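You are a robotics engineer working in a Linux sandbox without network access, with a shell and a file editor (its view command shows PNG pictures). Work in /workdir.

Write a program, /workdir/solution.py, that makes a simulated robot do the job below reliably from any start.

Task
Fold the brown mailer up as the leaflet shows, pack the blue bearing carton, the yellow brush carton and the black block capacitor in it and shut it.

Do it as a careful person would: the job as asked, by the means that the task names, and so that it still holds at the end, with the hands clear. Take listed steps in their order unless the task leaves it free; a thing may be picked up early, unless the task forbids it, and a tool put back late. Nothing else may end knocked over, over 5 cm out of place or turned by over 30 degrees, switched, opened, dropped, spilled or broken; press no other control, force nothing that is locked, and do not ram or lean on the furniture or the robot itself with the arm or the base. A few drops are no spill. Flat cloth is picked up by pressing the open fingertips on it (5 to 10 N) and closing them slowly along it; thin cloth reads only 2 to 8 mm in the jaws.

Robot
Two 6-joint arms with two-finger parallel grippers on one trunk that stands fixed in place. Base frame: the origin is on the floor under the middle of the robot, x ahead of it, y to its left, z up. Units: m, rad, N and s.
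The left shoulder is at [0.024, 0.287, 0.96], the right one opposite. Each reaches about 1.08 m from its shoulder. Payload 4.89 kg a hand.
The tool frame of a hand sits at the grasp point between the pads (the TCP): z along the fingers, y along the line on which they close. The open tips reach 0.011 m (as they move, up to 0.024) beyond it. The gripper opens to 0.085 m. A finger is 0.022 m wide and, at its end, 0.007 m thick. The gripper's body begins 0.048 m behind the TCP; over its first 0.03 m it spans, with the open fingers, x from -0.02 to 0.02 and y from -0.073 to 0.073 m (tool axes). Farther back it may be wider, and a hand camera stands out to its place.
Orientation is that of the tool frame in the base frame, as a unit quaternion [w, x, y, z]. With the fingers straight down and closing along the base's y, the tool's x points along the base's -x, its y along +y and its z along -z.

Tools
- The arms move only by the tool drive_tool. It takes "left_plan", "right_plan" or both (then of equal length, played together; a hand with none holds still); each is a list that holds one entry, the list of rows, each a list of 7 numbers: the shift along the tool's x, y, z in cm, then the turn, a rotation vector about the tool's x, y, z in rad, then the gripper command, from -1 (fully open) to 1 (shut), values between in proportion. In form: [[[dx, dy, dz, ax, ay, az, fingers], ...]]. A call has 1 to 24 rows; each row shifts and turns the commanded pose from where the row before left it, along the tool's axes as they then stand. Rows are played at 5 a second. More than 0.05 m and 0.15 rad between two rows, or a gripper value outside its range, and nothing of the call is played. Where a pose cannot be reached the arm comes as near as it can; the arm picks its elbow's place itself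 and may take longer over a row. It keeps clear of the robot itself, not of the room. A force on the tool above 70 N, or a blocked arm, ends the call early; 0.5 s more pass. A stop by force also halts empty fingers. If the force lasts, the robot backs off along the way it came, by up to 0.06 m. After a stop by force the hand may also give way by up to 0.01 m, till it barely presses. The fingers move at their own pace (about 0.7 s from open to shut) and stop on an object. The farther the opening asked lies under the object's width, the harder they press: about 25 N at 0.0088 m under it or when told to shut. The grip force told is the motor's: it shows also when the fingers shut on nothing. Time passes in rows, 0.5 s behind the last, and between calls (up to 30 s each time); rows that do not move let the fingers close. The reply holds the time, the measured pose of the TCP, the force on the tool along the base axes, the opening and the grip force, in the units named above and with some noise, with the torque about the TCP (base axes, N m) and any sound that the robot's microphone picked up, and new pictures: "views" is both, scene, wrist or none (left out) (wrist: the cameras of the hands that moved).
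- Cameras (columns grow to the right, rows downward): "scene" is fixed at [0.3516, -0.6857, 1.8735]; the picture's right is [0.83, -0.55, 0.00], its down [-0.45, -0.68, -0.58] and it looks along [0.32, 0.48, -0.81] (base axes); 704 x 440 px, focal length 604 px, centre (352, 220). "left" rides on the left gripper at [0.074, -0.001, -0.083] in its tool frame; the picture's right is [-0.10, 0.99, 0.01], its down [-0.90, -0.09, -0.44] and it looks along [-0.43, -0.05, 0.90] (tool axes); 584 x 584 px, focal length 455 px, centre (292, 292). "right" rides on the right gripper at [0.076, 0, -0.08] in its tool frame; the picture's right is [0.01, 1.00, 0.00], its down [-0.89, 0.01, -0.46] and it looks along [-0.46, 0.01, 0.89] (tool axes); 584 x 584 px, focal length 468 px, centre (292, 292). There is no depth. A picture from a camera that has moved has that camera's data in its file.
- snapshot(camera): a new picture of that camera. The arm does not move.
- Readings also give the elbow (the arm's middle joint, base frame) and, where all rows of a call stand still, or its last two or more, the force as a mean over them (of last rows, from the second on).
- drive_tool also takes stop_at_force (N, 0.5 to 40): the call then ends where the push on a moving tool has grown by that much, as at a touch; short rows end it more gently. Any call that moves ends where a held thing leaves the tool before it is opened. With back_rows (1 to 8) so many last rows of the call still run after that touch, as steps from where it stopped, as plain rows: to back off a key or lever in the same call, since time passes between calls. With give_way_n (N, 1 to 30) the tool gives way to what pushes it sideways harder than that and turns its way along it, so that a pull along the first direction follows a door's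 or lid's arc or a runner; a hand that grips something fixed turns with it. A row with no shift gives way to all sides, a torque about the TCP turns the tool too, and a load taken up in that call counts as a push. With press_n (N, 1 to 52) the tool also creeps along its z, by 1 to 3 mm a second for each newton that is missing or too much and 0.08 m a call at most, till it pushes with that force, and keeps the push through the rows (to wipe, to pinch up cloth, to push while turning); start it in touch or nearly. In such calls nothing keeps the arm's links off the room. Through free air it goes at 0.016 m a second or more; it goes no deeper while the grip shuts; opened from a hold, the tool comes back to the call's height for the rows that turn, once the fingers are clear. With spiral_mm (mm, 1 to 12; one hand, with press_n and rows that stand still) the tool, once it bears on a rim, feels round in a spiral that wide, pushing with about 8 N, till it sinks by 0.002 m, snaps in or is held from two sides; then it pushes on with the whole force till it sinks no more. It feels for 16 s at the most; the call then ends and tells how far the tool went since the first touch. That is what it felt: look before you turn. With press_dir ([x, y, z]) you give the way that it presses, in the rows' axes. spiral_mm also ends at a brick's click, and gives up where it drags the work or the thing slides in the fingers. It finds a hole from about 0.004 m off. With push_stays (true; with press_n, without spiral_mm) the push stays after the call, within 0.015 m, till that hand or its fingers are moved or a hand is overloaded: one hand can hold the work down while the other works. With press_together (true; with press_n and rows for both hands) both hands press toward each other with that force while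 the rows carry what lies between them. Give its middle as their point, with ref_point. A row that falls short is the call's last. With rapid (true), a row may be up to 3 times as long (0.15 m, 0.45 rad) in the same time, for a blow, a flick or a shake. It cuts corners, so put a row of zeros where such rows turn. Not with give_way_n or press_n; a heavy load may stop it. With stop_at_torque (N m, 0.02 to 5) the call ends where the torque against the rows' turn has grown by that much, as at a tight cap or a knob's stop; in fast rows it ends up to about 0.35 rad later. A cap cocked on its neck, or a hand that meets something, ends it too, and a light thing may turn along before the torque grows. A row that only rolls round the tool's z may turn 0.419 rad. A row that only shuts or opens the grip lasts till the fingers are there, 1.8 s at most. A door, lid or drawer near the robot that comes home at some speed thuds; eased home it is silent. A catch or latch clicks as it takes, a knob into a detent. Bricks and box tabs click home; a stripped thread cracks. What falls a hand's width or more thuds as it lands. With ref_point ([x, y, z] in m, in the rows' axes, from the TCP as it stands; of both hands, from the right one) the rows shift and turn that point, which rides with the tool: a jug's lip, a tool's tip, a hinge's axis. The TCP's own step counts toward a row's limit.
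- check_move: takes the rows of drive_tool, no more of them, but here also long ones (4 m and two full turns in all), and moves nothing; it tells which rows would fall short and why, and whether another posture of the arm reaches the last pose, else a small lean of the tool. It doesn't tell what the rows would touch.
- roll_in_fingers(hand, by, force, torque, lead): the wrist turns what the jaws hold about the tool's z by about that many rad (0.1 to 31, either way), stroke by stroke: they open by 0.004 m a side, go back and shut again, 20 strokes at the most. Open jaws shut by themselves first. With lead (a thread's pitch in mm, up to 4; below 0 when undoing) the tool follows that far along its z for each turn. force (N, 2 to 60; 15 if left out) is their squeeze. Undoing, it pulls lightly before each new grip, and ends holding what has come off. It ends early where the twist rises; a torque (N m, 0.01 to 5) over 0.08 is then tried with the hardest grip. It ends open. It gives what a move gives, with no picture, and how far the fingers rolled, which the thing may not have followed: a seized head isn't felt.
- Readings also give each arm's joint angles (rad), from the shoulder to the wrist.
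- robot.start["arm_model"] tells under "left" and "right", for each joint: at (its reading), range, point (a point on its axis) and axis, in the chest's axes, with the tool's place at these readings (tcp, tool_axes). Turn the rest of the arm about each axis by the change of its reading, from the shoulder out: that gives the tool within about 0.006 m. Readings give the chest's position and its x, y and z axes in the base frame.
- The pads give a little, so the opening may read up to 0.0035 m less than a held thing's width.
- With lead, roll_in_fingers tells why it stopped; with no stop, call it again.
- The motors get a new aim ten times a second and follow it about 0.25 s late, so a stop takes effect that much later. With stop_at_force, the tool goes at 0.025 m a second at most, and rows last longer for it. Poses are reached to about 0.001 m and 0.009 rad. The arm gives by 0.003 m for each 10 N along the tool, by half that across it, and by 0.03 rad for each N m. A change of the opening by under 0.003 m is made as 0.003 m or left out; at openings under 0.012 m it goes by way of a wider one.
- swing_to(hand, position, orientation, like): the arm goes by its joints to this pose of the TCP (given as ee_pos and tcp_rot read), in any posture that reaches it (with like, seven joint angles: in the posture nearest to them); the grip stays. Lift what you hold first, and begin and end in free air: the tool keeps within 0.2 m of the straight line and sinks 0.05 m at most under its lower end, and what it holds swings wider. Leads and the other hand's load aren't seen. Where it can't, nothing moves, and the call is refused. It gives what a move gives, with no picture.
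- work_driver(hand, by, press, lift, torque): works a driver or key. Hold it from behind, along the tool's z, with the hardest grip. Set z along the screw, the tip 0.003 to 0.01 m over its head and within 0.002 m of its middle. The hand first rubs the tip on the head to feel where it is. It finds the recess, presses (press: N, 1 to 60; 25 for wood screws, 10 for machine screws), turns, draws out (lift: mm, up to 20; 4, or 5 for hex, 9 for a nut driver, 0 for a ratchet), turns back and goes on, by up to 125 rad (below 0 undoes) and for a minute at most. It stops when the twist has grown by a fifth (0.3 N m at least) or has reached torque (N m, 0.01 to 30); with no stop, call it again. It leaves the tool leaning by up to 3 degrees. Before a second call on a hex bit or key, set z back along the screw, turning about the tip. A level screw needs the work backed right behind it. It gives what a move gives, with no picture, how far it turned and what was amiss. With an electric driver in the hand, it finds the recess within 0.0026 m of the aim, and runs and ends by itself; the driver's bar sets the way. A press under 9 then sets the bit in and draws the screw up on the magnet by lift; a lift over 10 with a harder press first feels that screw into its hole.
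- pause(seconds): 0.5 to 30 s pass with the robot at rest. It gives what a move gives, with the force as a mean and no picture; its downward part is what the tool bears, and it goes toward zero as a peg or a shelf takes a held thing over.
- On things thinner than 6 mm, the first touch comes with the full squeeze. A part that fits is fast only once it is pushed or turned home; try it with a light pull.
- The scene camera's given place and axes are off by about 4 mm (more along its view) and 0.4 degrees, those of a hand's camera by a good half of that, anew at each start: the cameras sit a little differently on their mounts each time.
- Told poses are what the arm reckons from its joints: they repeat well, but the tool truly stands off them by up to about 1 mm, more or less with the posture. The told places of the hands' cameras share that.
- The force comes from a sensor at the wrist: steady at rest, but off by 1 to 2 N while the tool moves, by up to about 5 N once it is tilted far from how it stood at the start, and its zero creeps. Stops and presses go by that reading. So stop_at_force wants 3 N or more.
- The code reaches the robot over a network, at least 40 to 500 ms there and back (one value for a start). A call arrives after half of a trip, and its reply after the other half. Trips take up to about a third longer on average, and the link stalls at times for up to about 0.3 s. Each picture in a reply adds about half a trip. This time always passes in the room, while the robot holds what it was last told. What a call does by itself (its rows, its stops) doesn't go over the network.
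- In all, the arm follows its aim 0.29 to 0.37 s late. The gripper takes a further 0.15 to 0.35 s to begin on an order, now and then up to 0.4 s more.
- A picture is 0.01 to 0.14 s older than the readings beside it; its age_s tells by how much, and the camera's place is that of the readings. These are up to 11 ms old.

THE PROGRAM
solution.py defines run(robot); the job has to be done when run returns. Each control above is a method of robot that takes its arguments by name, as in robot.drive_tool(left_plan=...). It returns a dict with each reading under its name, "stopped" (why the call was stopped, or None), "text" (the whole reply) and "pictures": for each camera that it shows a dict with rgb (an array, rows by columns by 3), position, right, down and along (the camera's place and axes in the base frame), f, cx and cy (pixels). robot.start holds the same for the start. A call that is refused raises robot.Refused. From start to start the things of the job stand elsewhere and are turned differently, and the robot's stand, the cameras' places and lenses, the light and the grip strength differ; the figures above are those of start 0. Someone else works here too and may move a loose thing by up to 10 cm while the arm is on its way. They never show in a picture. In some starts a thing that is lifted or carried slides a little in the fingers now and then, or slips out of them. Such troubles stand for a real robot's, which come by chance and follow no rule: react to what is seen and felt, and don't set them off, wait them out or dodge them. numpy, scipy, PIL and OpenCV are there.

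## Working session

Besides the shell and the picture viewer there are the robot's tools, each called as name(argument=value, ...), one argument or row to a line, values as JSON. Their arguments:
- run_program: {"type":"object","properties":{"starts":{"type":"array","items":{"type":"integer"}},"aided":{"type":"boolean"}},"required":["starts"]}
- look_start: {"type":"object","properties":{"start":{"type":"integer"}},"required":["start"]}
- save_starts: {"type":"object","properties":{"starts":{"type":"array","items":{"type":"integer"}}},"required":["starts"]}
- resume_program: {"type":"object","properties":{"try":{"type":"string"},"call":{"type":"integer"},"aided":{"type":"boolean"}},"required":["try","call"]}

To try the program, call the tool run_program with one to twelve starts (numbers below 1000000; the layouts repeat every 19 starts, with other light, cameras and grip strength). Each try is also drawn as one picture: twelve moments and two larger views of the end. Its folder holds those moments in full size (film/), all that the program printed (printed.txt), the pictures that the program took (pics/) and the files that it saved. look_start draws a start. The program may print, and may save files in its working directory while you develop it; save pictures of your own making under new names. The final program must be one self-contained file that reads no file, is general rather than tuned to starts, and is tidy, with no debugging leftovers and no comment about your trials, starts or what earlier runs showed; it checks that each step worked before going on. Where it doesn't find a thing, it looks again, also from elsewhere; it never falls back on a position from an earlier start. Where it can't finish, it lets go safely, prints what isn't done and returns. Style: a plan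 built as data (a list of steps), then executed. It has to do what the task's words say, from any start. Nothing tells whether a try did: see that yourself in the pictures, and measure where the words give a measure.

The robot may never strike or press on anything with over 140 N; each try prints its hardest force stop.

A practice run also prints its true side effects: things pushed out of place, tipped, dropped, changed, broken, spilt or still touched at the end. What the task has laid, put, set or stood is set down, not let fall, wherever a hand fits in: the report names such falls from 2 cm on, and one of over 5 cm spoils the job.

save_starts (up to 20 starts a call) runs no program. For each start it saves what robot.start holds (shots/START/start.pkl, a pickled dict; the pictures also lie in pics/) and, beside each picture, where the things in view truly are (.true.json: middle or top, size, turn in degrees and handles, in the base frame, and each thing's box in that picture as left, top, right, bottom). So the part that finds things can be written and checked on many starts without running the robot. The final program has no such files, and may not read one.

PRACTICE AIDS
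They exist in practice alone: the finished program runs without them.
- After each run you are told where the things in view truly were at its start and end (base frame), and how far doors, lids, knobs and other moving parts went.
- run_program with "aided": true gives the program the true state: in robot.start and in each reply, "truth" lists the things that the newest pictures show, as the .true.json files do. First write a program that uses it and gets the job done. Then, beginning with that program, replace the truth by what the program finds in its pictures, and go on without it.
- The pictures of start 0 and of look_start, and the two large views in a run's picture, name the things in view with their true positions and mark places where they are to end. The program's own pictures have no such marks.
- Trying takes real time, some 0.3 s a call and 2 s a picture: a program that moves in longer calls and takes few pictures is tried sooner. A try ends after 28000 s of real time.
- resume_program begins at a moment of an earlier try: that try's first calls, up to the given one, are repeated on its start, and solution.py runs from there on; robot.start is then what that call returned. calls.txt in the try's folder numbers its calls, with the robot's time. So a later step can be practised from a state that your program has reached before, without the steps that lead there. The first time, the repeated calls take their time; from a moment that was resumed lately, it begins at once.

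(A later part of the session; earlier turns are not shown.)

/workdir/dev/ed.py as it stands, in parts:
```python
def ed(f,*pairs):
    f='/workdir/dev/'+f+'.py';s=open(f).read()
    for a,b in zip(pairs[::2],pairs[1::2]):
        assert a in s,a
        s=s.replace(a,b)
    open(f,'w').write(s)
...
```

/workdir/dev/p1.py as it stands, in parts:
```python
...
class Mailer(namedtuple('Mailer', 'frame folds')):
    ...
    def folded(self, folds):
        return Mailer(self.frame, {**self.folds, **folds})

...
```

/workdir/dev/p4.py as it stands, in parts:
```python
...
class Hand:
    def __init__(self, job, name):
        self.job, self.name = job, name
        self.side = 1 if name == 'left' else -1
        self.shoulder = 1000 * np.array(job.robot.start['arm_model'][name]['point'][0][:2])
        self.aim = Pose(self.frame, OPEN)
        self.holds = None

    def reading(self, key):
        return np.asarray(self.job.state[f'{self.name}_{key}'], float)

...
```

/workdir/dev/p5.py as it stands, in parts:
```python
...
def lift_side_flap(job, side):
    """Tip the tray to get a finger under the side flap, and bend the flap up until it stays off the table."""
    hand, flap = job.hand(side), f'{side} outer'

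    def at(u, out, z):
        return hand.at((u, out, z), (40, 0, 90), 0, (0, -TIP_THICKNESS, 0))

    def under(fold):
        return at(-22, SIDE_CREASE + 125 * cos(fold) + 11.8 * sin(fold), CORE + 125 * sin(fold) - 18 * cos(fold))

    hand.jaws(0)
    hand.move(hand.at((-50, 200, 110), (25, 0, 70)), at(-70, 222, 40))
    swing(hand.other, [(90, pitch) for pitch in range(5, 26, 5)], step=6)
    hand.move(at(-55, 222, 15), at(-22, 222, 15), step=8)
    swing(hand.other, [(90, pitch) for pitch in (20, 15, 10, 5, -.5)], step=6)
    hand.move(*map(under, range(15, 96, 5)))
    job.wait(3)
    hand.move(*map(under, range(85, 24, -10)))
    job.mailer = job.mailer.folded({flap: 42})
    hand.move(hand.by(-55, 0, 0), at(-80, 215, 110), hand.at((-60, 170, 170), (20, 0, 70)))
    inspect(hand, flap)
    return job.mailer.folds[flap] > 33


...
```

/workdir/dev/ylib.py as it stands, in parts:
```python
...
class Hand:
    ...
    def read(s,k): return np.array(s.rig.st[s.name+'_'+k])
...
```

```bash
cd /workdir && cat dev/hook.py dev/lib.py dev/build.py dev/ed.py dev/fake2.py; ls runs | tail -8
```

```text
# ======================= DEV HOOK (not part of the final program)
import pickle,traceback,time as _time
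np.set_printoptions(precision=1,suppress=True,linewidth=200)
_N={'front':'front wall','back':'back wall','lid':'lid','tuck':'tuck flap'}
for _s in('left','right'): _N.update({f'{_s} {a}':f'{_s} {b}' for a,b in(('front ear','front ear'),('back ear','back ear'),('outer','outer wall'),('rim','wall top'),('inner','inner wall'),('wing','lid wing'))})
_ab=lambda n:''.join(w[0] for w in n.split()).upper()
class Spy:
    def __init__(s,r): s.r=r;s.start=r.start;s.Refused=r.Refused;s.n=0;s.k=-1;s.seen={};s.all={t['name']:t for t in r.start.get('truth',[])};s.rec=[];s.f=open('log.txt','w');s.states={}
    def log(s,*a): print(*a,file=s.f,flush=True)
    def snapshot(s,camera):
        s.n+=1;r=s.r.snapshot(camera=camera)
        for t in r.get('truth',[]): s.seen[t['name']]=s.all[t['name']]=t
        return r
    def pause(s,**k): s.n+=1;r=s.r.pause(**k);s.note(r);return r
    def swing_to(s,**k): s.n+=1;r=s.r.swing_to(**k);s.note(r);return r
    def drive_tool(s,**k): s.n+=1;s.seen={};r=s.r.drive_tool(**k);s.note(r);return r
    def note(s,r):
        j=s.job;old,j.state=j.state,r;F=inv(j.mailer.frame) if j.mailer else np.eye(4)
        s.log('    .',s.n,*[f"{h.name[0].upper()}{apply(F@h.frame,(0,0,finger_reach(h.width)))} F{F[:3,:3]@h.reading('contact_force')} w{h.width:.1f} g{h.reading('grasp_force'):.0f}".replace('  ',' ').replace('  ',' ') for h in j.hands]);j.state=old
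        odd=[l for l in r['text'].split('\n') if l and not l.startswith(('left_','right_','chest','time','left joints allow','right joints allow','stops so far'))]
        if odd: s.log('  !',s.n,[o[:110] for o in odd])
    def true(s,m):
        t=s.seen.get('brown mailer') or s.all.get('brown mailer')
        if not t: return None
        return Mailer(standing(t['centre'][0]*1000,t['centre'][1]*1000,m.frame[2,3],t['yaw']+90) if 'brown mailer' in s.seen else m.frame,m.folds).folded({k:s.seen['brown mailer '+n]['now'] for k,n in _N.items() if 'brown mailer '+n in s.seen})
    def cams(s): return {k:dict(vars(c)) for k,c in s.job.cameras.items()}
    def keep(s,kind,views,**k): s.rec.append(dict(kind=kind,step=s.step,pics=[v.tag for v in views],corners=[v.corners for v in views],cams=s.cams(),truth=dict(s.seen),**k))
def _err(a,b):
    D=inv(b.frame)@a.frame;return np.array([*D[:2,3],bearing(D[:2,0])])
_view,_track,_thing,_perform,_run,_Job=Job.view,track,find_thing,perform,run,Job.__init__
def view_(job,hand=None):
    v=_view(job,hand);SPY.k+=1;v.tag=f'{SPY.n:03d}_{v.camera.name}_{SPY.k}';v.corners=hand.finger_corners() if hand else ();return v
Job.view=view_
def init_(job,robot):
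    SPY.job=job
    if RESUME:
        st=pickle.loads(RESUME);robot.start={**robot.start,'arm_model':st['arm']}
        if 'left_ee_pos' not in robot.start: robot.start.update(robot.r.pause(seconds=.5));robot.n+=1
    _Job(job,robot)
    if RESUME:
        robot.n+=st['n'];job.mailer=Mailer(*st['mailer']);vars(job).update(st['job'])
        for k,c in st['cams'].items(): vars(job.cameras[k]).update(c)
        for h,d in zip(job.hands,st['hands']): vars(h).update(d);h.aim=Pose(*d['aim'])
        del PLAN[:st['i']]
Job.__init__=init_
def track(views,mailer,measure=(),held=False):
    t0=_time.time();m=_track(views,mailer,measure,held);T=SPY.true(mailer)
    SPY.keep('track',views,prior=tuple(mailer),measure=measure,held=held,true=T and tuple(T))
    o=f"  see {views[0].tag[:3]} moved{_err(m,mailer)} n{[agreement([v],m) for v in views]} {_time.time()-t0:.0f}s "
    o+=' '.join(f"{_ab(k)}={m.folds[k]:.0f}"+(f"({T.folds[k]:.0f})" if T else '') for k in _N if k in measure or k=='back' or T and abs(T.folds[k]-m.folds[k])>5)
    if T:
        o+=f' err{_err(m,T)}'
        if SHADOW and SPY.job.table is not None:
            if abs(_err(m,T)).max()>2.5: m=m._replace(frame=T.frame);o+=' OVERRIDE'
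            bad={k:T.folds[k] for k in(*measure,'back','lid','tuck') if abs(T.folds[k]-m.folds[k])>4}
            if bad: m=m.folded(bad);o+=f' OVERRIDE {list(bad)}'
    SPY.log(o);return m
def find_thing(view,colour,table,*a):
    b=_thing(view,colour,table,*a);SPY.keep('thing',[view],colour=colour,table=table,mailer=tuple(SPY.job.mailer))
    o=f'  thing {view.tag} {colour} '+(f'{apply(inv(table),b.frame[:3,3])} {b.length:.0f}x{b.width:.0f}' if b else 'none')
    t=[t for n,t in SPY.all.items() if n.startswith(colour) and 'size' in t]
    if t:
        t=t[0];sz=np.array(t['size'])*1000;T=Block(standing(*np.array(t['centre'])*1000-(0,0,sz[2]/2),t['yaw']+90*(sz[0]<sz[1])),sz[:2].max(),sz[:2].min())
        if b: e=_err(b,T);e[2]=(e[2]+45)%90-45;o+=f' err{e} true {sz}'
        if SHADOW and(not b or abs(e).max()>6): b=T;o+=' OVERRIDE'
    SPY.log(o);return b
def perform(job,step):
    SPY.step=step.text;i=_ALL.index(step);SPY.log(f"#{i} {step.text} call {SPY.n} t {job.state['time']}")
    if job.mailer: SPY.states[i]=dict(i=i,n=SPY.n,mailer=tuple(job.mailer),cams=SPY.cams(),arm=SPY.start['arm_model'],job={k:v for k,v in vars(job).items() if k not in('robot','state','cameras','hands','left','right','mailer')},hands=[{**{k:v for k,v in vars(h).items() if k!='job'},'aim':tuple(h.aim)} for h in job.hands])
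    if i>=UNTIL: raise SystemExit
    def act(*a):
        try: ok=step.action(*a)
        except Slipped: SPY.log('  SLIPPED');print('slipped in',step.text);raise
        if not ok: SPY.log('  CHECK FAILED');print('check failed in',step.text)
        return ok
    _perform(job,step._replace(action=act))
    if i==2: SPY.log('  at',job.mailer.frame[:3,3],job.table is not None and(job.table[:3,3],round(bearing(job.table[:2,0]),1)),*[c.correction for c in job.cameras.values() if i==2],SPY.all.get('brown mailer',{}).get('centre'))
_ALL=list(PLAN)
def run(robot):
    global SPY
    SPY=Spy(robot)
    try: _run(SPY)
    except SystemExit: pass
    except Exception: print(traceback.format_exc()[-1500:])
    finally: SPY.log('END',SPY.n,SPY.job.state['time']);pickle.dump(dict(rec=SPY.rec,states=SPY.states),open('rec.pkl','wb'))
_edge=find_table_edge
def find_table_edge(views,mailer): SPY.keep('edge',views,mailer=tuple(mailer));return _edge(views,mailer)
_print=print
def print(*a,**k): _print(*(a if k else [' '.join(map(str,a))[:40 if a[0]=='Not done:' else 1500]]),**k)
import json,pickle,glob,sys,os
exec(''.join(open(f).read() for f in sorted(glob.glob('/workdir/dev/p[1-9].py'))))
np.set_printoptions(precision=2,suppress=True,linewidth=200)
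STARTS=list(range(19))+list(range(1000,1019))
def shot(s):
    th={}
    for c in('left','right','scene'):
        for t in json.load(open(f'/workdir/shots/{s}/pics/000_{c}.true.json'))['things']: th[t['name']]=t
    m=th['brown mailer']
    return pickle.load(open(f'/workdir/shots/{s}/start.pkl','rb')),th,Mailer(standing(m['centre'][0]*1000,m['centre'][1]*1000,(sum(m['foot_top_z'])+m['centre'][2])*1000/3-1.4,m['yaw']+90),FLAT)
def loadpic(p):
    d=json.load(open(p+'.json'));d['rgb']=cv2.imread(p+'.png')[...,::-1].copy();return d
def show(ims,cols,H=None):
    ims=[cv2.resize(i,(H,H),interpolation=cv2.INTER_AREA) if H else i for i in ims]
    while len(ims)%cols: ims.append(ims[0]*0)
    cv2.imwrite('/tmp/a.png',np.vstack([np.hstack(ims[i:i+cols]) for i in range(0,len(ims),cols)]))
def bgr(v): return np.ascontiguousarray((255*(v.raw[...,::-1]/255)**.7).astype(np.uint8))
def recs(pat,kind=None):
    for d in sorted(glob.glob('/workdir/runs/'+pat)):
        if not os.path.exists(d+'/rec.pkl'): continue
        for r in pickle.load(open(d+'/rec.pkl','rb'))['rec']:
            if kind in(None,r['kind']): r['dir']=d;r['id']=os.path.basename(d).replace('_start','/')+':'+r['pics'][0][:3];yield r
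def views_of(r):
    cams={k:Camera(k) for k in r['cams']}
    for k,c in r['cams'].items(): vars(cams[k]).update(c)
    fs=[f[:-4] for f in sorted(glob.glob(r['dir']+'/pics/*.png')) if '/000_' not in f]
    return [View(cams[p.split('_')[1]],loadpic(fs[int(p.split('_')[2])]),c) for p,c in zip(r['pics'],r['corners'])]
def draw(v,m,wire=False):
    im=bgr(v);o=outline_of(v,m);e=find_edges(v,o,5)
    if wire:
        for f,pn in zip(m.panel_frames(),PANELS.values()): cv2.polylines(im,[np.int32(v.pixels(apply(f,pn.outline)))],True,(255,255,0),1)
    for p in o.pixel: cv2.circle(im,np.int32(p.round()),1,(0,0,255),-1)
    for p in e.pixel: cv2.circle(im,np.int32(p.round()),1,(255,0,0),-1)
    return im
# build.py [final] [shadow] [until=N] [resume=RUN:STEP]
import sys,glob,pickle
a=dict((x.split('=')+[1])[:2] for x in sys.argv[1:])
s=''.join(open(f).read() for f in sorted(glob.glob('/workdir/dev/p[1-9].py')))
if 'final' not in a:
    R=None
    if 'resume' in a:
        run,i=a['resume'].split(':');st=pickle.load(open(glob.glob(f'/workdir/runs/{run}*/rec.pkl')[0],'rb'))['states'][int(i)];R=pickle.dumps(st);print('resume at call',st['n'])
    s+=open('/workdir/dev/hook.py').read()+f"SHADOW={'shadow' in a}\nUNTIL={a.get('until',99)}\nRESUME={R!r}\n"
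    if 'extra' in a: s+=open(a['extra']).read()
open('/workdir/solution.py','w').write(s)
def ed(f,*pairs):
    f='/workdir/dev/'+f+'.py';s=open(f).read()
    for a,b in zip(pairs[::2],pairs[1::2]):
        assert a in s,a
        s=s.replace(a,b)
    open(f,'w').write(s)
def fn(f,name,new):
    "replace a top-level function"
    import re
    f='/workdir/dev/'+f+'.py';s=open(f).read();m=re.search(r'^def '+name+r'\(.*?(?=\n\n\n|\n*\Z)',s,re.S|re.M);assert m,name
    open(f,'w').write(s[:m.start()]+new.strip('\n')+s[m.end():] if new else s[:m.start()]+s[m.end():].lstrip('\n'))
# dry run of the parts for reach and arm clearance; prints only problems
exec(open('/workdir/dev/lib.py').read())
sys.path.insert(0,'/workdir/dev');import kin,model as M
class Fake:
    Refused=KeyError
    def __init__(s,n): s.start,s.th,s.m0=shot(n);s.th={**shot(n+1007 if n<12 else n+988)[1],**s.th};s.st=dict(s.start,text='',stopped=None);s.tab=kin.TAB[n];s.clear()
    def clear(s): s.m=dict(slack=9,sine=9,gap=9,ly=-9,elb=9,low=9,near={})
    def drive_tool(s,left_plan=None,right_plan=None,**k):
        for i in range(len((left_plan or right_plan)[0])):
            B={}
            for h,pl in(('left',left_plan),('right',right_plan)):
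                p=np.array(s.st[h+'_ee_pos']);R=Rotation.from_quat(np.roll(s.st[h+'_tcp_rot'],-1)).as_matrix()
                if pl:
                    r=np.array(pl[0][i]);assert norm(r[:3])<=5 and norm(r[3:6])<=.15;p=p+R@r[:3]/100;R=R@Rotation.from_rotvec(r[3:6]).as_matrix()
                    s.st[h+'_ee_pos']=p;s.st[h+'_tcp_rot']=np.roll(Rotation.from_matrix(R).as_quat(),1);s.st[h+'_width']=(1-r[6])*.0425+.003
                a=kin.arm(h,p,R);B[h]=kin.balls(h,p,R,min(85,s.st[h+'_width']*1000))
                s.m['slack']=min(s.m['slack'],a[0]);os.environ.get('V') and a[0]<.012 and print(h,p*1000,a[0]);s.m['sine']=min(s.m['sine'],a[1]);s.m['low']=min(s.m['low'],a[2][2][0][0]-.195+max(0,abs(a[2][2][0][1])-.25))
                if h=='right': s.m['elb']=min(s.m['elb'],a[2][0][0][0])
            s.m['gap']=min(s.m['gap'],kin.gap(B['left'],B['right']))
            b=B['left'];b=b[(b[:,2]-b[:,3]<1.08)&(b[:,0]+b[:,3]>(s.tab[0]-s.tab[2]*np.tan(np.radians(s.tab[1]))-80)/1000)]
            if len(b): s.m['ly']=max(s.m['ly'],(b[:,1]+b[:,3]-s.tab[2]/1000-.12*(b[:,2]-b[:,3]>.89)).max())
        return dict(s.st)
    def pause(s,seconds): return dict(s.st)
NS=eval(os.environ.get('NS','[i for i in range(19) if i not in(3,9)]'));logs=[]
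Job.view=lambda *a:None;locate=lambda *a,**k:None;agreement=lambda *a:999;learn_tints=lambda *a:None
refine=track=lambda v,m,*a,**k:m;search=lambda *a:f.m0;likely_places=lambda *a:np.zeros((1,3))
find_table_edge=lambda *a:standing(f.tab[0],0,f.m0.frame[2,3],f.tab[1]);find_board_edge=lambda *a:f.tab[3]-100*sin(f.tab[1])
def find_thing(v,c,*a):
    t=[t for n,t in f.th.items() if n.startswith(c) and 'size' in t][0];sz=np.array(t['size'])*1000
    return Block(standing(*np.array(t['centre'])*1000-(0,0,8),t['yaw']+90*(sz[0]<sz[1])),sz[:2].max(),sz[:2].min())
if os.path.exists('/workdir/dev/fake_extra.py'): exec(open('/workdir/dev/fake_extra.py').read())
for n in NS:
    f=Fake(n);job=Job(f);logs.append([])
    for st in PLAN:
        st.action(job,*st.arguments);logs[-1].append(f.m);f.clear()
        if st.action is feel_table: job.mailer=f.m0
for i,st in enumerate(PLAN):
    o=''
    for k in('slack','sine','gap','ly','elb','low'):
        v=np.array([l[i][k] for l in logs]);j=v.argmax() if k=='ly' else v.argmin();o+=f' {k} {v[j]*1000:.0f}@{NS[j]}' if (v[j]>-.02 if k=='ly' else v[j]<dict(slack=.03,sine=.5,gap=.03,elb=.02,low=.02)[k]) else ''
    if o: print(i,st.text,o)
043_start0
044_start0
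045_start13
045_start16
045_start2
045_start8
047_start1009
048_start1009
```

```bash
cd /workdir && python3 - <<'E'
exec(open('dev/ed.py').read())
ed('p5',"folded({flap: 42})","folded({flap: 37})","job.mailer.folds[flap] > 33","job.mailer.folds[flap] > 30")
ed('p4',"        self.holds = None\n\n    def reading","        self.holds = None\n        self.swung = None    # the front wall's fold and the base's pitch, while it grips that wall\n\n    def reading")
E
python3 dev/build.py shadow
```

```text
(no output)
```

run_program(
  starts=[1000,1003,1005,1012,1017],
  aided=true,
)

```text
start 1000: the program ran to its end; ended at 767 s after 340 calls; force stops 0; side effects: none; picture: runs/049_start1000/film.png
truly, at the start (base frame, m): brown mailer middle [0.712, 0.003, 0.73], turned -108.0 degrees; blue bearing carton middle [0.728, -0.333, 0.746], turned -34.0 degrees; brown mailer inside top [0.716, 0.001, 0.731], turned -108.0 degrees; yellow brush carton middle [0.823, -0.311, 0.746], turned -168.0 degrees; black block capacitor middle [0.891, -0.266, 0.745], turned 174.0 degrees; brown mailer left front ear middle [0.676, 0.133, 0.73], turned to -0.0 degrees (shut 90.0, open 0.0); brown mailer front wall middle [0.639, 0.026, 0.73], turned to -0.0 degrees (shut 90.0, open 0.0); brown mailer left outer wall middle [0.754, 0.13, 0.73], turned to -0.0 degrees (shut 90.0, open 0.0); brown mailer left wall top middle [0.766, 0.167, 0.73], turned to -0.0 degrees (shut 90.0, open 0.0); brown mailer right front ear middle [0.606, -0.081, 0.73], turned to -0.0 degrees (shut 90.0, open 0.0); brown mailer left inner wall middle [0.777, 0.203, 0.73], turned to -0.0 degrees (shut 90.0, open 0.0); brown mailer left back ear middle [0.818, 0.087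, 0.73], turned to 0.0 degrees (shut 90.0, open 0.0); brown mailer back wall middle [0.786, -0.021, 0.73], turned to -0.0 degrees (shut 90.0, open 0.0); brown mailer right outer wall middle [0.671, -0.125, 0.73], turned to -0.0 degrees (shut 90.0, open 0.0); brown mailer right inner wall middle [0.647, -0.198, 0.73], turned to -0.0 degrees (shut 90.0, open 0.0); brown mailer right wall top middle [0.659, -0.162, 0.73], turned to -0.0 degrees (shut 90.0, open 0.0)
truly, at the end (base frame, m): brown mailer right wall top middle [0.674, -0.16, 0.8], turned to 94.6 degrees (shut 90.0, open 0.0); brown mailer left wall top middle [0.693, 0.03, 0.8], turned to 93.6 degrees (shut 90.0, open 0.0); brown mailer right lid wing middle [0.678, -0.152, 0.774], turned to 89.6 degrees (shut 90.0, open 0.0); brown mailer left lid wing middle [0.695, 0.021, 0.774], turned to 90.3 degrees (shut 90.0, open 0.0); brown mailer right outer wall middle [0.673, -0.163, 0.765], turned to 89.6 degrees (shut 90.0, open 0.0); brown mailer left outer wall middle [0.693, 0.033, 0.765], turned to 89.6 degrees (shut 90.0, open 0.0); brown mailer right front ear middle [0.65, -0.157, 0.763], turned to 89.3 degrees (shut 90.0, open 0.0); brown mailer right inner wall middle [0.674, -0.156, 0.765], turned to 84.8 degrees (shut 90.0, open 0.0); brown mailer left inner wall middle [0.692, 0.026, 0.766], turned to 85.8 degrees (shut 90.0, open 0.0); brown mailer left front ear middle [0.669, 0.032, 0.763], turned to 89.3 degrees (shut 90.0, open 0.0); brown mailer lid middle [0.684, -0.065, 0.799], turned to 91.2 degrees (shut 90.0, open 0.0); brown mailer tuck flap middle [0.645, -0.061, 0.765], turned to 88.4 degrees (shut 90.0, open 0.0); brown mailer front wall middle [0.642, -0.061, 0.765], turned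 to 89.3 degrees (shut 90.0, open 0.0); brown mailer back wall middle [0.724, -0.069, 0.765], turned to 91.1 degrees (shut 90.0, open 0.0); order board middle [0.815, -0.307, 0.733], turned -79.0 degrees
truly, parts that move: brown mailer left front ear turns from 90 (shut) to 0 (open) degrees: -0 at the start, -0 to 132.8 on the way, 89.3 at the end; brown mailer front wall turns from 90 (shut) to 0 (open) degrees: -0 at the start, -0 to 115.9 on the way, 89.3 at the end; brown mailer left outer wall turns from 90 (shut) to 0 (open) degrees: -0 at the start, -0.7 to 90.3 on the way, 89.6 at the end; brown mailer left wall top turns from 90 (shut) to 0 (open) degrees: -0 at the start, -0 to 99.9 on the way, 93.6 at the end; brown mailer right front ear turns from 90 (shut) to 0 (open) degrees: -0 at the start, -0 to 136.9 on the way, 89.3 at the end; brown mailer left inner wall turns from 90 (shut) to 0 (open) degrees: -0 at the start, -0 to 110 on the way, 85.8 at the end; brown mailer left back ear turns from 90 (shut) to 0 (open) degrees: 0 at the start, 0 to 128.9 on the way, 89.3 at the end; brown mailer back wall turns from 90 (shut) to 0 (open) degrees: -0 at the start, -0 to 118.9 on the way, 91.1 at the end
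The mailer is folded, packed and shut.

start 1003: the program ran to its end; ended at 645 s after 334 calls; force stops 0; side effects: none; picture: runs/049_start1003/film.png
truly, at the start (base frame, m): brown mailer middle [0.731, -0.094, 0.729], turned -113.0 degrees; blue bearing carton middle [0.726, -0.392, 0.745], turned -129.0 degrees; brown mailer inside top [0.735, -0.095, 0.73], turned -113.0 degrees; yellow brush carton middle [0.822, -0.382, 0.744], turned -60.0 degrees; black block capacitor middle [0.893, -0.4, 0.745], turned -75.0 degrees; brown mailer right inner wall middle [0.649, -0.288, 0.729], turned to -0.0 degrees (shut 90.0, open 0.0); brown mailer left front ear middle [0.706, 0.04, 0.729], turned to -0.0 degrees (shut 90.0, open 0.0); brown mailer front wall middle [0.661, -0.064, 0.729], turned to -0.0 degrees (shut 90.0, open 0.0); order board middle [0.809, -0.378, 0.732], turned -92.0 degrees; brown mailer right wall top middle [0.664, -0.253, 0.729], turned to -0.0 degrees (shut 90.0, open 0.0); brown mailer left outer wall middle [0.784, 0.03, 0.729], turned to -0.0 degrees (shut 90.0, open 0.0); brown mailer right outer wall middle [0.679, -0.217, 0.729], turned to -0.0 degrees (shut 90.0, open 0.0); brown mailer right front ear middle [0.618, -0.168, 0.729], turned to -0.0 degrees (shut 90.0, open 0.0); brown mailer left wall top middle [0.799, 0.066, 0.729], turned to -0.0 degrees (shut 90.0, open 0.0); brown mailer right back ear middle [0.757, -0.227, 0.729], turned to 0.0 degrees (shut 90.0, open 0.0); brown mailer left inner wall middle [0.814, 0.101, 0.729], turned to -0.0 degrees (shut 90.0, open 0.0)
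truly, at the end (base frame, m): brown mailer right wall top middle [0.696, -0.226, 0.8], turned to 88.2 degrees (shut 90.0, open 0.0); brown mailer left wall top middle [0.714, -0.037, 0.8], turned to 92.0 degrees (shut 90.0, open 0.0); brown mailer right lid wing middle [0.7, -0.218, 0.773], turned to 90.6 degrees (shut 90.0, open 0.0); brown mailer left lid wing middle [0.716, -0.045, 0.773], turned to 90.4 degrees (shut 90.0, open 0.0); brown mailer right outer wall middle [0.695, -0.229, 0.764], turned to 89.6 degrees (shut 90.0, open 0.0); brown mailer left outer wall middle [0.714, -0.033, 0.764], turned to 89.6 degrees (shut 90.0, open 0.0); brown mailer right inner wall middle [0.696, -0.222, 0.765], turned to 91.2 degrees (shut 90.0, open 0.0); brown mailer right front ear middle [0.672, -0.224, 0.763], turned to 89.3 degrees (shut 90.0, open 0.0); brown mailer left inner wall middle [0.713, -0.04, 0.765], turned to 87.4 degrees (shut 90.0, open 0.0); brown mailer left front ear middle [0.69, -0.034, 0.763], turned to 89.3 degrees (shut 90.0, open 0.0); brown mailer lid middle [0.705, -0.131, 0.798], turned to 91.3 degrees (shut 90.0, open 0.0); brown mailer tuck flap middle [0.666, -0.128, 0.764], turned to 88.4 degrees (shut 90.0, open 0.0); brown mailer front wall middle [0.663, -0.127, 0.764], turned to 89.3 degrees (shut 90.0, open 0.0); brown mailer back wall middle [0.745, -0.135, 0.764], turned to 91.1 degrees (shut 90.0, open 0.0); order board middle [0.81, -0.378, 0.732], turned -92.0 degrees
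truly, parts that move: brown mailer right inner wall turns from 90 (shut) to 0 (open) degrees: -0 at the start, -0 to 109.5 on the way, 91.2 at the end; brown mailer left front ear turns from 90 (shut) to 0 (open) degrees: -0 at the start, -0 to 132.3 on the way, 89.3 at the end; brown mailer front wall turns from 90 (shut) to 0 (open) degrees: -0 at the start, -0 to 114.6 on the way, 89.3 at the end; brown mailer right wall top turns from 90 (shut) to 0 (open) degrees: -0 at the start, -0 to 99.8 on the way, 88.2 at the end; brown mailer left outer wall turns from 90 (shut) to 0 (open) degrees: -0 at the start, -0.1 to 90.3 on the way, 89.6 at the end; brown mailer right outer wall turns from 90 (shut) to 0 (open) degrees: -0 at the start, -0.1 to 90 on the way, 89.6 at the end; brown mailer right front ear turns from 90 (shut) to 0 (open) degrees: -0 at the start, -0 to 132.7 on the way, 89.3 at the end; brown mailer left wall top turns from 90 (shut) to 0 (open) degrees: -0 at the start, -0 to 99.9 on the way, 92 at the end
The mailer is folded, packed and shut.

start 1005: the program ran to its end; ended at 647 s after 344 calls; force stops 0; side effects: none; picture: runs/049_start1005/film.png
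truly, at the start (base frame, m): brown mailer middle [0.778, 0.073, 0.729], turned -85.0 degrees; blue bearing carton middle [0.744, -0.267, 0.744], turned -4.0 degrees; brown mailer inside top [0.782, 0.073, 0.731], turned -85.0 degrees; yellow brush carton middle [0.827, -0.276, 0.744], turned 42.0 degrees; black block capacitor middle [0.934, -0.226, 0.745], turned 57.0 degrees; brown mailer left inner wall middle [0.761, 0.283, 0.729], turned to -0.0 degrees (shut 90.0, open 0.0); brown mailer left wall top middle [0.764, 0.245, 0.729], turned to -0.0 degrees (shut 90.0, open 0.0); brown mailer left outer wall middle [0.767, 0.206, 0.729], turned to -0.0 degrees (shut 90.0, open 0.0); brown mailer left front ear middle [0.694, 0.179, 0.729], turned to -0.0 degrees (shut 90.0, open 0.0); brown mailer left back ear middle [0.844, 0.191, 0.729], turned to 0.0 degrees (shut 90.0, open 0.0); brown mailer left lid wing middle [0.919, 0.196, 0.729], turned to 0.0 degrees (shut 90.0, open 0.0); brown mailer front wall middle [0.701, 0.067, 0.729], turned to -0.0 degrees (shut 90.0, open 0.0); brown mailer back wall middle [0.855, 0.079, 0.729], turned to -0.0 degrees (shut 90.0, open 0.0); order board middle [0.837, -0.259, 0.732], turned -77.0 degrees; brown mailer lid middle [0.93, 0.085, 0.729], turned to -0.0 degrees (shut 90.0, open 0.0); brown mailer right inner wall middle [0.794, -0.137, 0.729], turned to -0.0 degrees (shut 90.0, open 0.0)
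truly, at the end (base frame, m): brown mailer middle [0.722, -0.019, 0.729], turned -90.0 degrees; brown mailer right wall top middle [0.722, -0.114, 0.8], turned to 94.1 degrees (shut 90.0, open 0.0); brown mailer left wall top middle [0.721, 0.076, 0.8], turned to 94.1 degrees (shut 90.0, open 0.0); brown mailer right lid wing middle [0.725, -0.105, 0.774], turned to 90.9 degrees (shut 90.0, open 0.0); brown mailer left lid wing middle [0.724, 0.068, 0.774], turned to 89.4 degrees (shut 90.0, open 0.0); brown mailer right outer wall middle [0.722, -0.117, 0.765], turned to 89.6 degrees (shut 90.0, open 0.0); brown mailer left outer wall middle [0.721, 0.08, 0.765], turned to 89.6 degrees (shut 90.0, open 0.0); brown mailer right inner wall middle [0.722, -0.11, 0.765], turned to 85.3 degrees (shut 90.0, open 0.0); brown mailer right front ear middle [0.698, -0.114, 0.763], turned to 89.3 degrees (shut 90.0, open 0.0); brown mailer left inner wall middle [0.721, 0.073, 0.765], turned to 85.3 degrees (shut 90.0, open 0.0); brown mailer left front ear middle [0.697, 0.076, 0.763], turned to 89.3 degrees (shut 90.0, open 0.0); brown mailer lid middle [0.722, -0.019, 0.799], turned to 90.8 degrees (shut 90.0, open 0.0); brown mailer tuck flap middle [0.683, -0.019, 0.766], turned to 88.9 degrees (shut 90.0, open 0.0); brown mailer front wall middle [0.68, -0.019, 0.765], turned to 89.3 degrees (shut 90.0, open 0.0); brown mailer back wall middle [0.762, -0.019, 0.765], turned to 91.1 degrees (shut 90.0, open 0.0); order board middle [0.837, -0.259, 0.732], turned -77.0 degrees
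truly, parts that move: brown mailer left inner wall turns from 90 (shut) to 0 (open) degrees: -0 at the start, -0 to 109.3 on the way, 85.3 at the end; brown mailer left wall top turns from 90 (shut) to 0 (open) degrees: -0 at the start, -0 to 99.9 on the way, 94.1 at the end; brown mailer left outer wall turns from 90 (shut) to 0 (open) degrees: -0 at the start, -0.1 to 90.3 on the way, 89.6 at the end; brown mailer left front ear turns from 90 (shut) to 0 (open) degrees: -0 at the start, -0 to 136.5 on the way, 89.3 at the end; brown mailer left back ear turns from 90 (shut) to 0 (open) degrees: 0 at the start, 0 to 129.8 on the way, 89.8 at the end; brown mailer left lid wing turns from 90 (shut) to 0 (open) degrees: 0 at the start, 0 to 155.2 on the way, 89.4 at the end; brown mailer front wall turns from 90 (shut) to 0 (open) degrees: -0 at the start, -0 to 115.2 on the way, 89.3 at the end; brown mailer back wall turns from 90 (shut) to 0 (open) degrees: -0 at the start, -0 to 118.5 on the way, 91.1 at the end
check failed in pack the yellow brush carton
The mailer is folded, packed and shut.

start 1012: the program ran to its end; ended at 642 s after 344 calls; force stops 0; side effects: none; picture: runs/049_start1012/film.png
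truly, at the start (base frame, m): brown mailer middle [0.761, -0.007, 0.74], turned -95.0 degrees; blue bearing carton middle [0.851, -0.313, 0.755], turned -123.0 degrees; brown mailer inside top [0.765, -0.008, 0.741], turned -95.0 degrees; yellow brush carton middle [0.783, -0.314, 0.756], turned -109.0 degrees; black block capacitor middle [0.691, -0.335, 0.756], turned -151.0 degrees; brown mailer left front ear middle [0.696, 0.112, 0.74], turned to -0.0 degrees (shut 90.0, open 0.0); brown mailer front wall middle [0.684, 0.0, 0.74], turned to -0.0 degrees (shut 90.0, open 0.0); order board middle [0.765, -0.316, 0.743], turned 98.0 degrees; brown mailer right inner wall middle [0.741, -0.217, 0.74], turned to -0.0 degrees (shut 90.0, open 0.0); brown mailer left outer wall middle [0.773, 0.126, 0.74], turned to -0.0 degrees (shut 90.0, open 0.0); brown mailer right front ear middle [0.675, -0.113, 0.74], turned to -0.0 degrees (shut 90.0, open 0.0); brown mailer left wall top middle [0.777, 0.165, 0.74], turned to -0.0 degrees (shut 90.0, open 0.0); brown mailer right wall top middle [0.744, -0.179, 0.74], turned to -0.0 degrees (shut 90.0, open 0.0); brown mailer left inner wall middle [0.78, 0.202, 0.74], turned to -0.0 degrees (shut 90.0, open 0.0); brown mailer right outer wall middle [0.748, -0.141, 0.74], turned to -0.0 degrees (shut 90.0, open 0.0); brown mailer left back ear middle [0.846, 0.098, 0.74], turned to 0.0 degrees (shut 90.0, open 0.0)
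truly, at the end (base frame, m): brown mailer left wall top middle [0.703, 0.023, 0.81], turned to 94.1 degrees (shut 90.0, open 0.0); brown mailer right wall top middle [0.688, -0.167, 0.81], turned to 93.9 degrees (shut 90.0, open 0.0); brown mailer left lid wing middle [0.705, 0.014, 0.784], turned to 89.2 degrees (shut 90.0, open 0.0); brown mailer right lid wing middle [0.692, -0.16, 0.784], turned to 89.7 degrees (shut 90.0, open 0.0); brown mailer left outer wall middle [0.703, 0.026, 0.775], turned to 89.6 degrees (shut 90.0, open 0.0); brown mailer right outer wall middle [0.688, -0.171, 0.775], turned to 89.6 degrees (shut 90.0, open 0.0); brown mailer left inner wall middle [0.702, 0.019, 0.776], turned to 85.3 degrees (shut 90.0, open 0.0); brown mailer right inner wall middle [0.689, -0.164, 0.776], turned to 85.5 degrees (shut 90.0, open 0.0); brown mailer right front ear middle [0.664, -0.165, 0.773], turned to 89.3 degrees (shut 90.0, open 0.0); brown mailer left front ear middle [0.679, 0.024, 0.773], turned to 89.3 degrees (shut 90.0, open 0.0); brown mailer lid middle [0.696, -0.072, 0.809], turned to 91.3 degrees (shut 90.0, open 0.0); brown mailer tuck flap middle [0.657, -0.069, 0.775], turned to 88.4 degrees (shut 90.0, open 0.0); brown mailer front wall middle [0.654, -0.069, 0.775], turned to 89.3 degrees (shut 90.0, open 0.0); brown mailer back wall middle [0.736, -0.075, 0.775], turned to 91.1 degrees (shut 90.0, open 0.0); order board middle [0.765, -0.316, 0.743], turned 98.0 degrees
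truly, parts that move: brown mailer left front ear turns from 90 (shut) to 0 (open) degrees: -0 at the start, -0 to 132.6 on the way, 89.3 at the end; brown mailer front wall turns from 90 (shut) to 0 (open) degrees: -0 at the start, -0 to 114.8 on the way, 89.3 at the end; brown mailer right inner wall turns from 90 (shut) to 0 (open) degrees: -0 at the start, -0 to 109.7 on the way, 85.5 at the end; brown mailer left outer wall turns from 90 (shut) to 0 (open) degrees: -0 at the start, -0.2 to 90.3 on the way, 89.6 at the end; brown mailer right front ear turns from 90 (shut) to 0 (open) degrees: -0 at the start, -0 to 134.8 on the way, 89.3 at the end; brown mailer left wall top turns from 90 (shut) to 0 (open) degrees: -0 at the start, -0 to 99.7 on the way, 94.1 at the end; brown mailer right wall top turns from 90 (shut) to 0 (open) degrees: -0 at the start, -0 to 99.8 on the way, 93.9 at the end; brown mailer left inner wall turns from 90 (shut) to 0 (open) degrees: -0 at the start, -0 to 109.9 on the way, 85.3 at the end
The mailer is folded, packed and shut.

start 1017: the program ran to its end; ended at 671 s after 349 calls; force stops 0; side effects: none; picture: runs/049_start1017/film.png
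truly, at the start (base frame, m): brown mailer middle [0.769, 0.075, 0.726], turned -100.0 degrees; blue bearing carton middle [0.77, -0.243, 0.741], turned -86.0 degrees; brown mailer inside top [0.773, 0.074, 0.728], turned -100.0 degrees; yellow brush carton middle [0.856, -0.246, 0.741], turned 108.0 degrees; black block capacitor middle [0.962, -0.205, 0.741], turned -97.0 degrees; brown mailer left front ear middle [0.716, 0.199, 0.726], turned to -0.0 degrees (shut 90.0, open 0.0); brown mailer front wall middle [0.694, 0.089, 0.726], turned to -0.0 degrees (shut 90.0, open 0.0); brown mailer left outer wall middle [0.794, 0.206, 0.726], turned to -0.0 degrees (shut 90.0, open 0.0); brown mailer left wall top middle [0.801, 0.245, 0.726], turned to -0.0 degrees (shut 90.0, open 0.0); brown mailer left inner wall middle [0.807, 0.282, 0.726], turned to -0.0 degrees (shut 90.0, open 0.0); brown mailer left back ear middle [0.864, 0.172, 0.726], turned to 0.0 degrees (shut 90.0, open 0.0); brown mailer right front ear middle [0.675, -0.023, 0.726], turned to -0.0 degrees (shut 90.0, open 0.0); brown mailer back wall middle [0.845, 0.061, 0.726], turned to -0.0 degrees (shut 90.0, open 0.0); brown mailer right outer wall middle [0.745, -0.057, 0.726], turned to -0.0 degrees (shut 90.0, open 0.0); brown mailer left lid wing middle [0.938, 0.158, 0.726], turned to 0.0 degrees (shut 90.0, open 0.0); brown mailer right back ear middle [0.823, -0.05, 0.726], turned to 0.0 degrees (shut 90.0, open 0.0)
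truly, at the end (base frame, m): brown mailer middle [0.733, 0.008, 0.726], turned -90.0 degrees; brown mailer left wall top middle [0.734, 0.103, 0.797], turned to 94.6 degrees (shut 90.0, open 0.0); brown mailer right wall top middle [0.733, -0.087, 0.797], turned to 94.2 degrees (shut 90.0, open 0.0); brown mailer left lid wing middle [0.737, 0.095, 0.771], turned to 89.8 degrees (shut 90.0, open 0.0); brown mailer right lid wing middle [0.736, -0.079, 0.771], turned to 90.2 degrees (shut 90.0, open 0.0); brown mailer right outer wall middle [0.732, -0.091, 0.762], turned to 89.6 degrees (shut 90.0, open 0.0); brown mailer left outer wall middle [0.734, 0.106, 0.762], turned to 89.6 degrees (shut 90.0, open 0.0); brown mailer right front ear middle [0.709, -0.087, 0.76], turned to 89.3 degrees (shut 90.0, open 0.0); brown mailer right inner wall middle [0.733, -0.084, 0.762], turned to 85.2 degrees (shut 90.0, open 0.0); brown mailer left front ear middle [0.71, 0.103, 0.76], turned to 89.3 degrees (shut 90.0, open 0.0); brown mailer left inner wall middle [0.734, 0.099, 0.762], turned to 84.8 degrees (shut 90.0, open 0.0); brown mailer lid middle [0.733, 0.008, 0.796], turned to 91.0 degrees (shut 90.0, open 0.0); brown mailer tuck flap middle [0.694, 0.008, 0.762], turned to 88.7 degrees (shut 90.0, open 0.0); brown mailer front wall middle [0.691, 0.008, 0.761], turned to 89.3 degrees (shut 90.0, open 0.0); brown mailer back wall middle [0.774, 0.007, 0.762], turned to 91.1 degrees (shut 90.0, open 0.0); order board middle [0.87, -0.227, 0.729], turned -88.0 degrees
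truly, parts that move: brown mailer left front ear turns from 90 (shut) to 0 (open) degrees: -0 at the start, -0 to 132.1 on the way, 89.3 at the end; brown mailer front wall turns from 90 (shut) to 0 (open) degrees: -0 at the start, -0 to 114.1 on the way, 89.3 at the end; brown mailer left outer wall turns from 90 (shut) to 0 (open) degrees: -0 at the start, -0.1 to 90.3 on the way, 89.6 at the end; brown mailer left wall top turns from 90 (shut) to 0 (open) degrees: -0 at the start, -0 to 99.7 on the way, 94.6 at the end; brown mailer left inner wall turns from 90 (shut) to 0 (open) degrees: -0 at the start, -0 to 109.4 on the way, 84.8 at the end; brown mailer left back ear turns from 90 (shut) to 0 (open) degrees: 0 at the start, 0 to 124.7 on the way, 89.3 at the end; brown mailer right front ear turns from 90 (shut) to 0 (open) degrees: -0 at the start, -0 to 133.8 on the way, 89.3 at the end; brown mailer back wall turns from 90 (shut) to 0 (open) degrees: -0 at the start, -0 to 119.2 on the way, 91.1 at the end
check failed in pack the black block capacitor
The mailer is folded, packed and shut.
```

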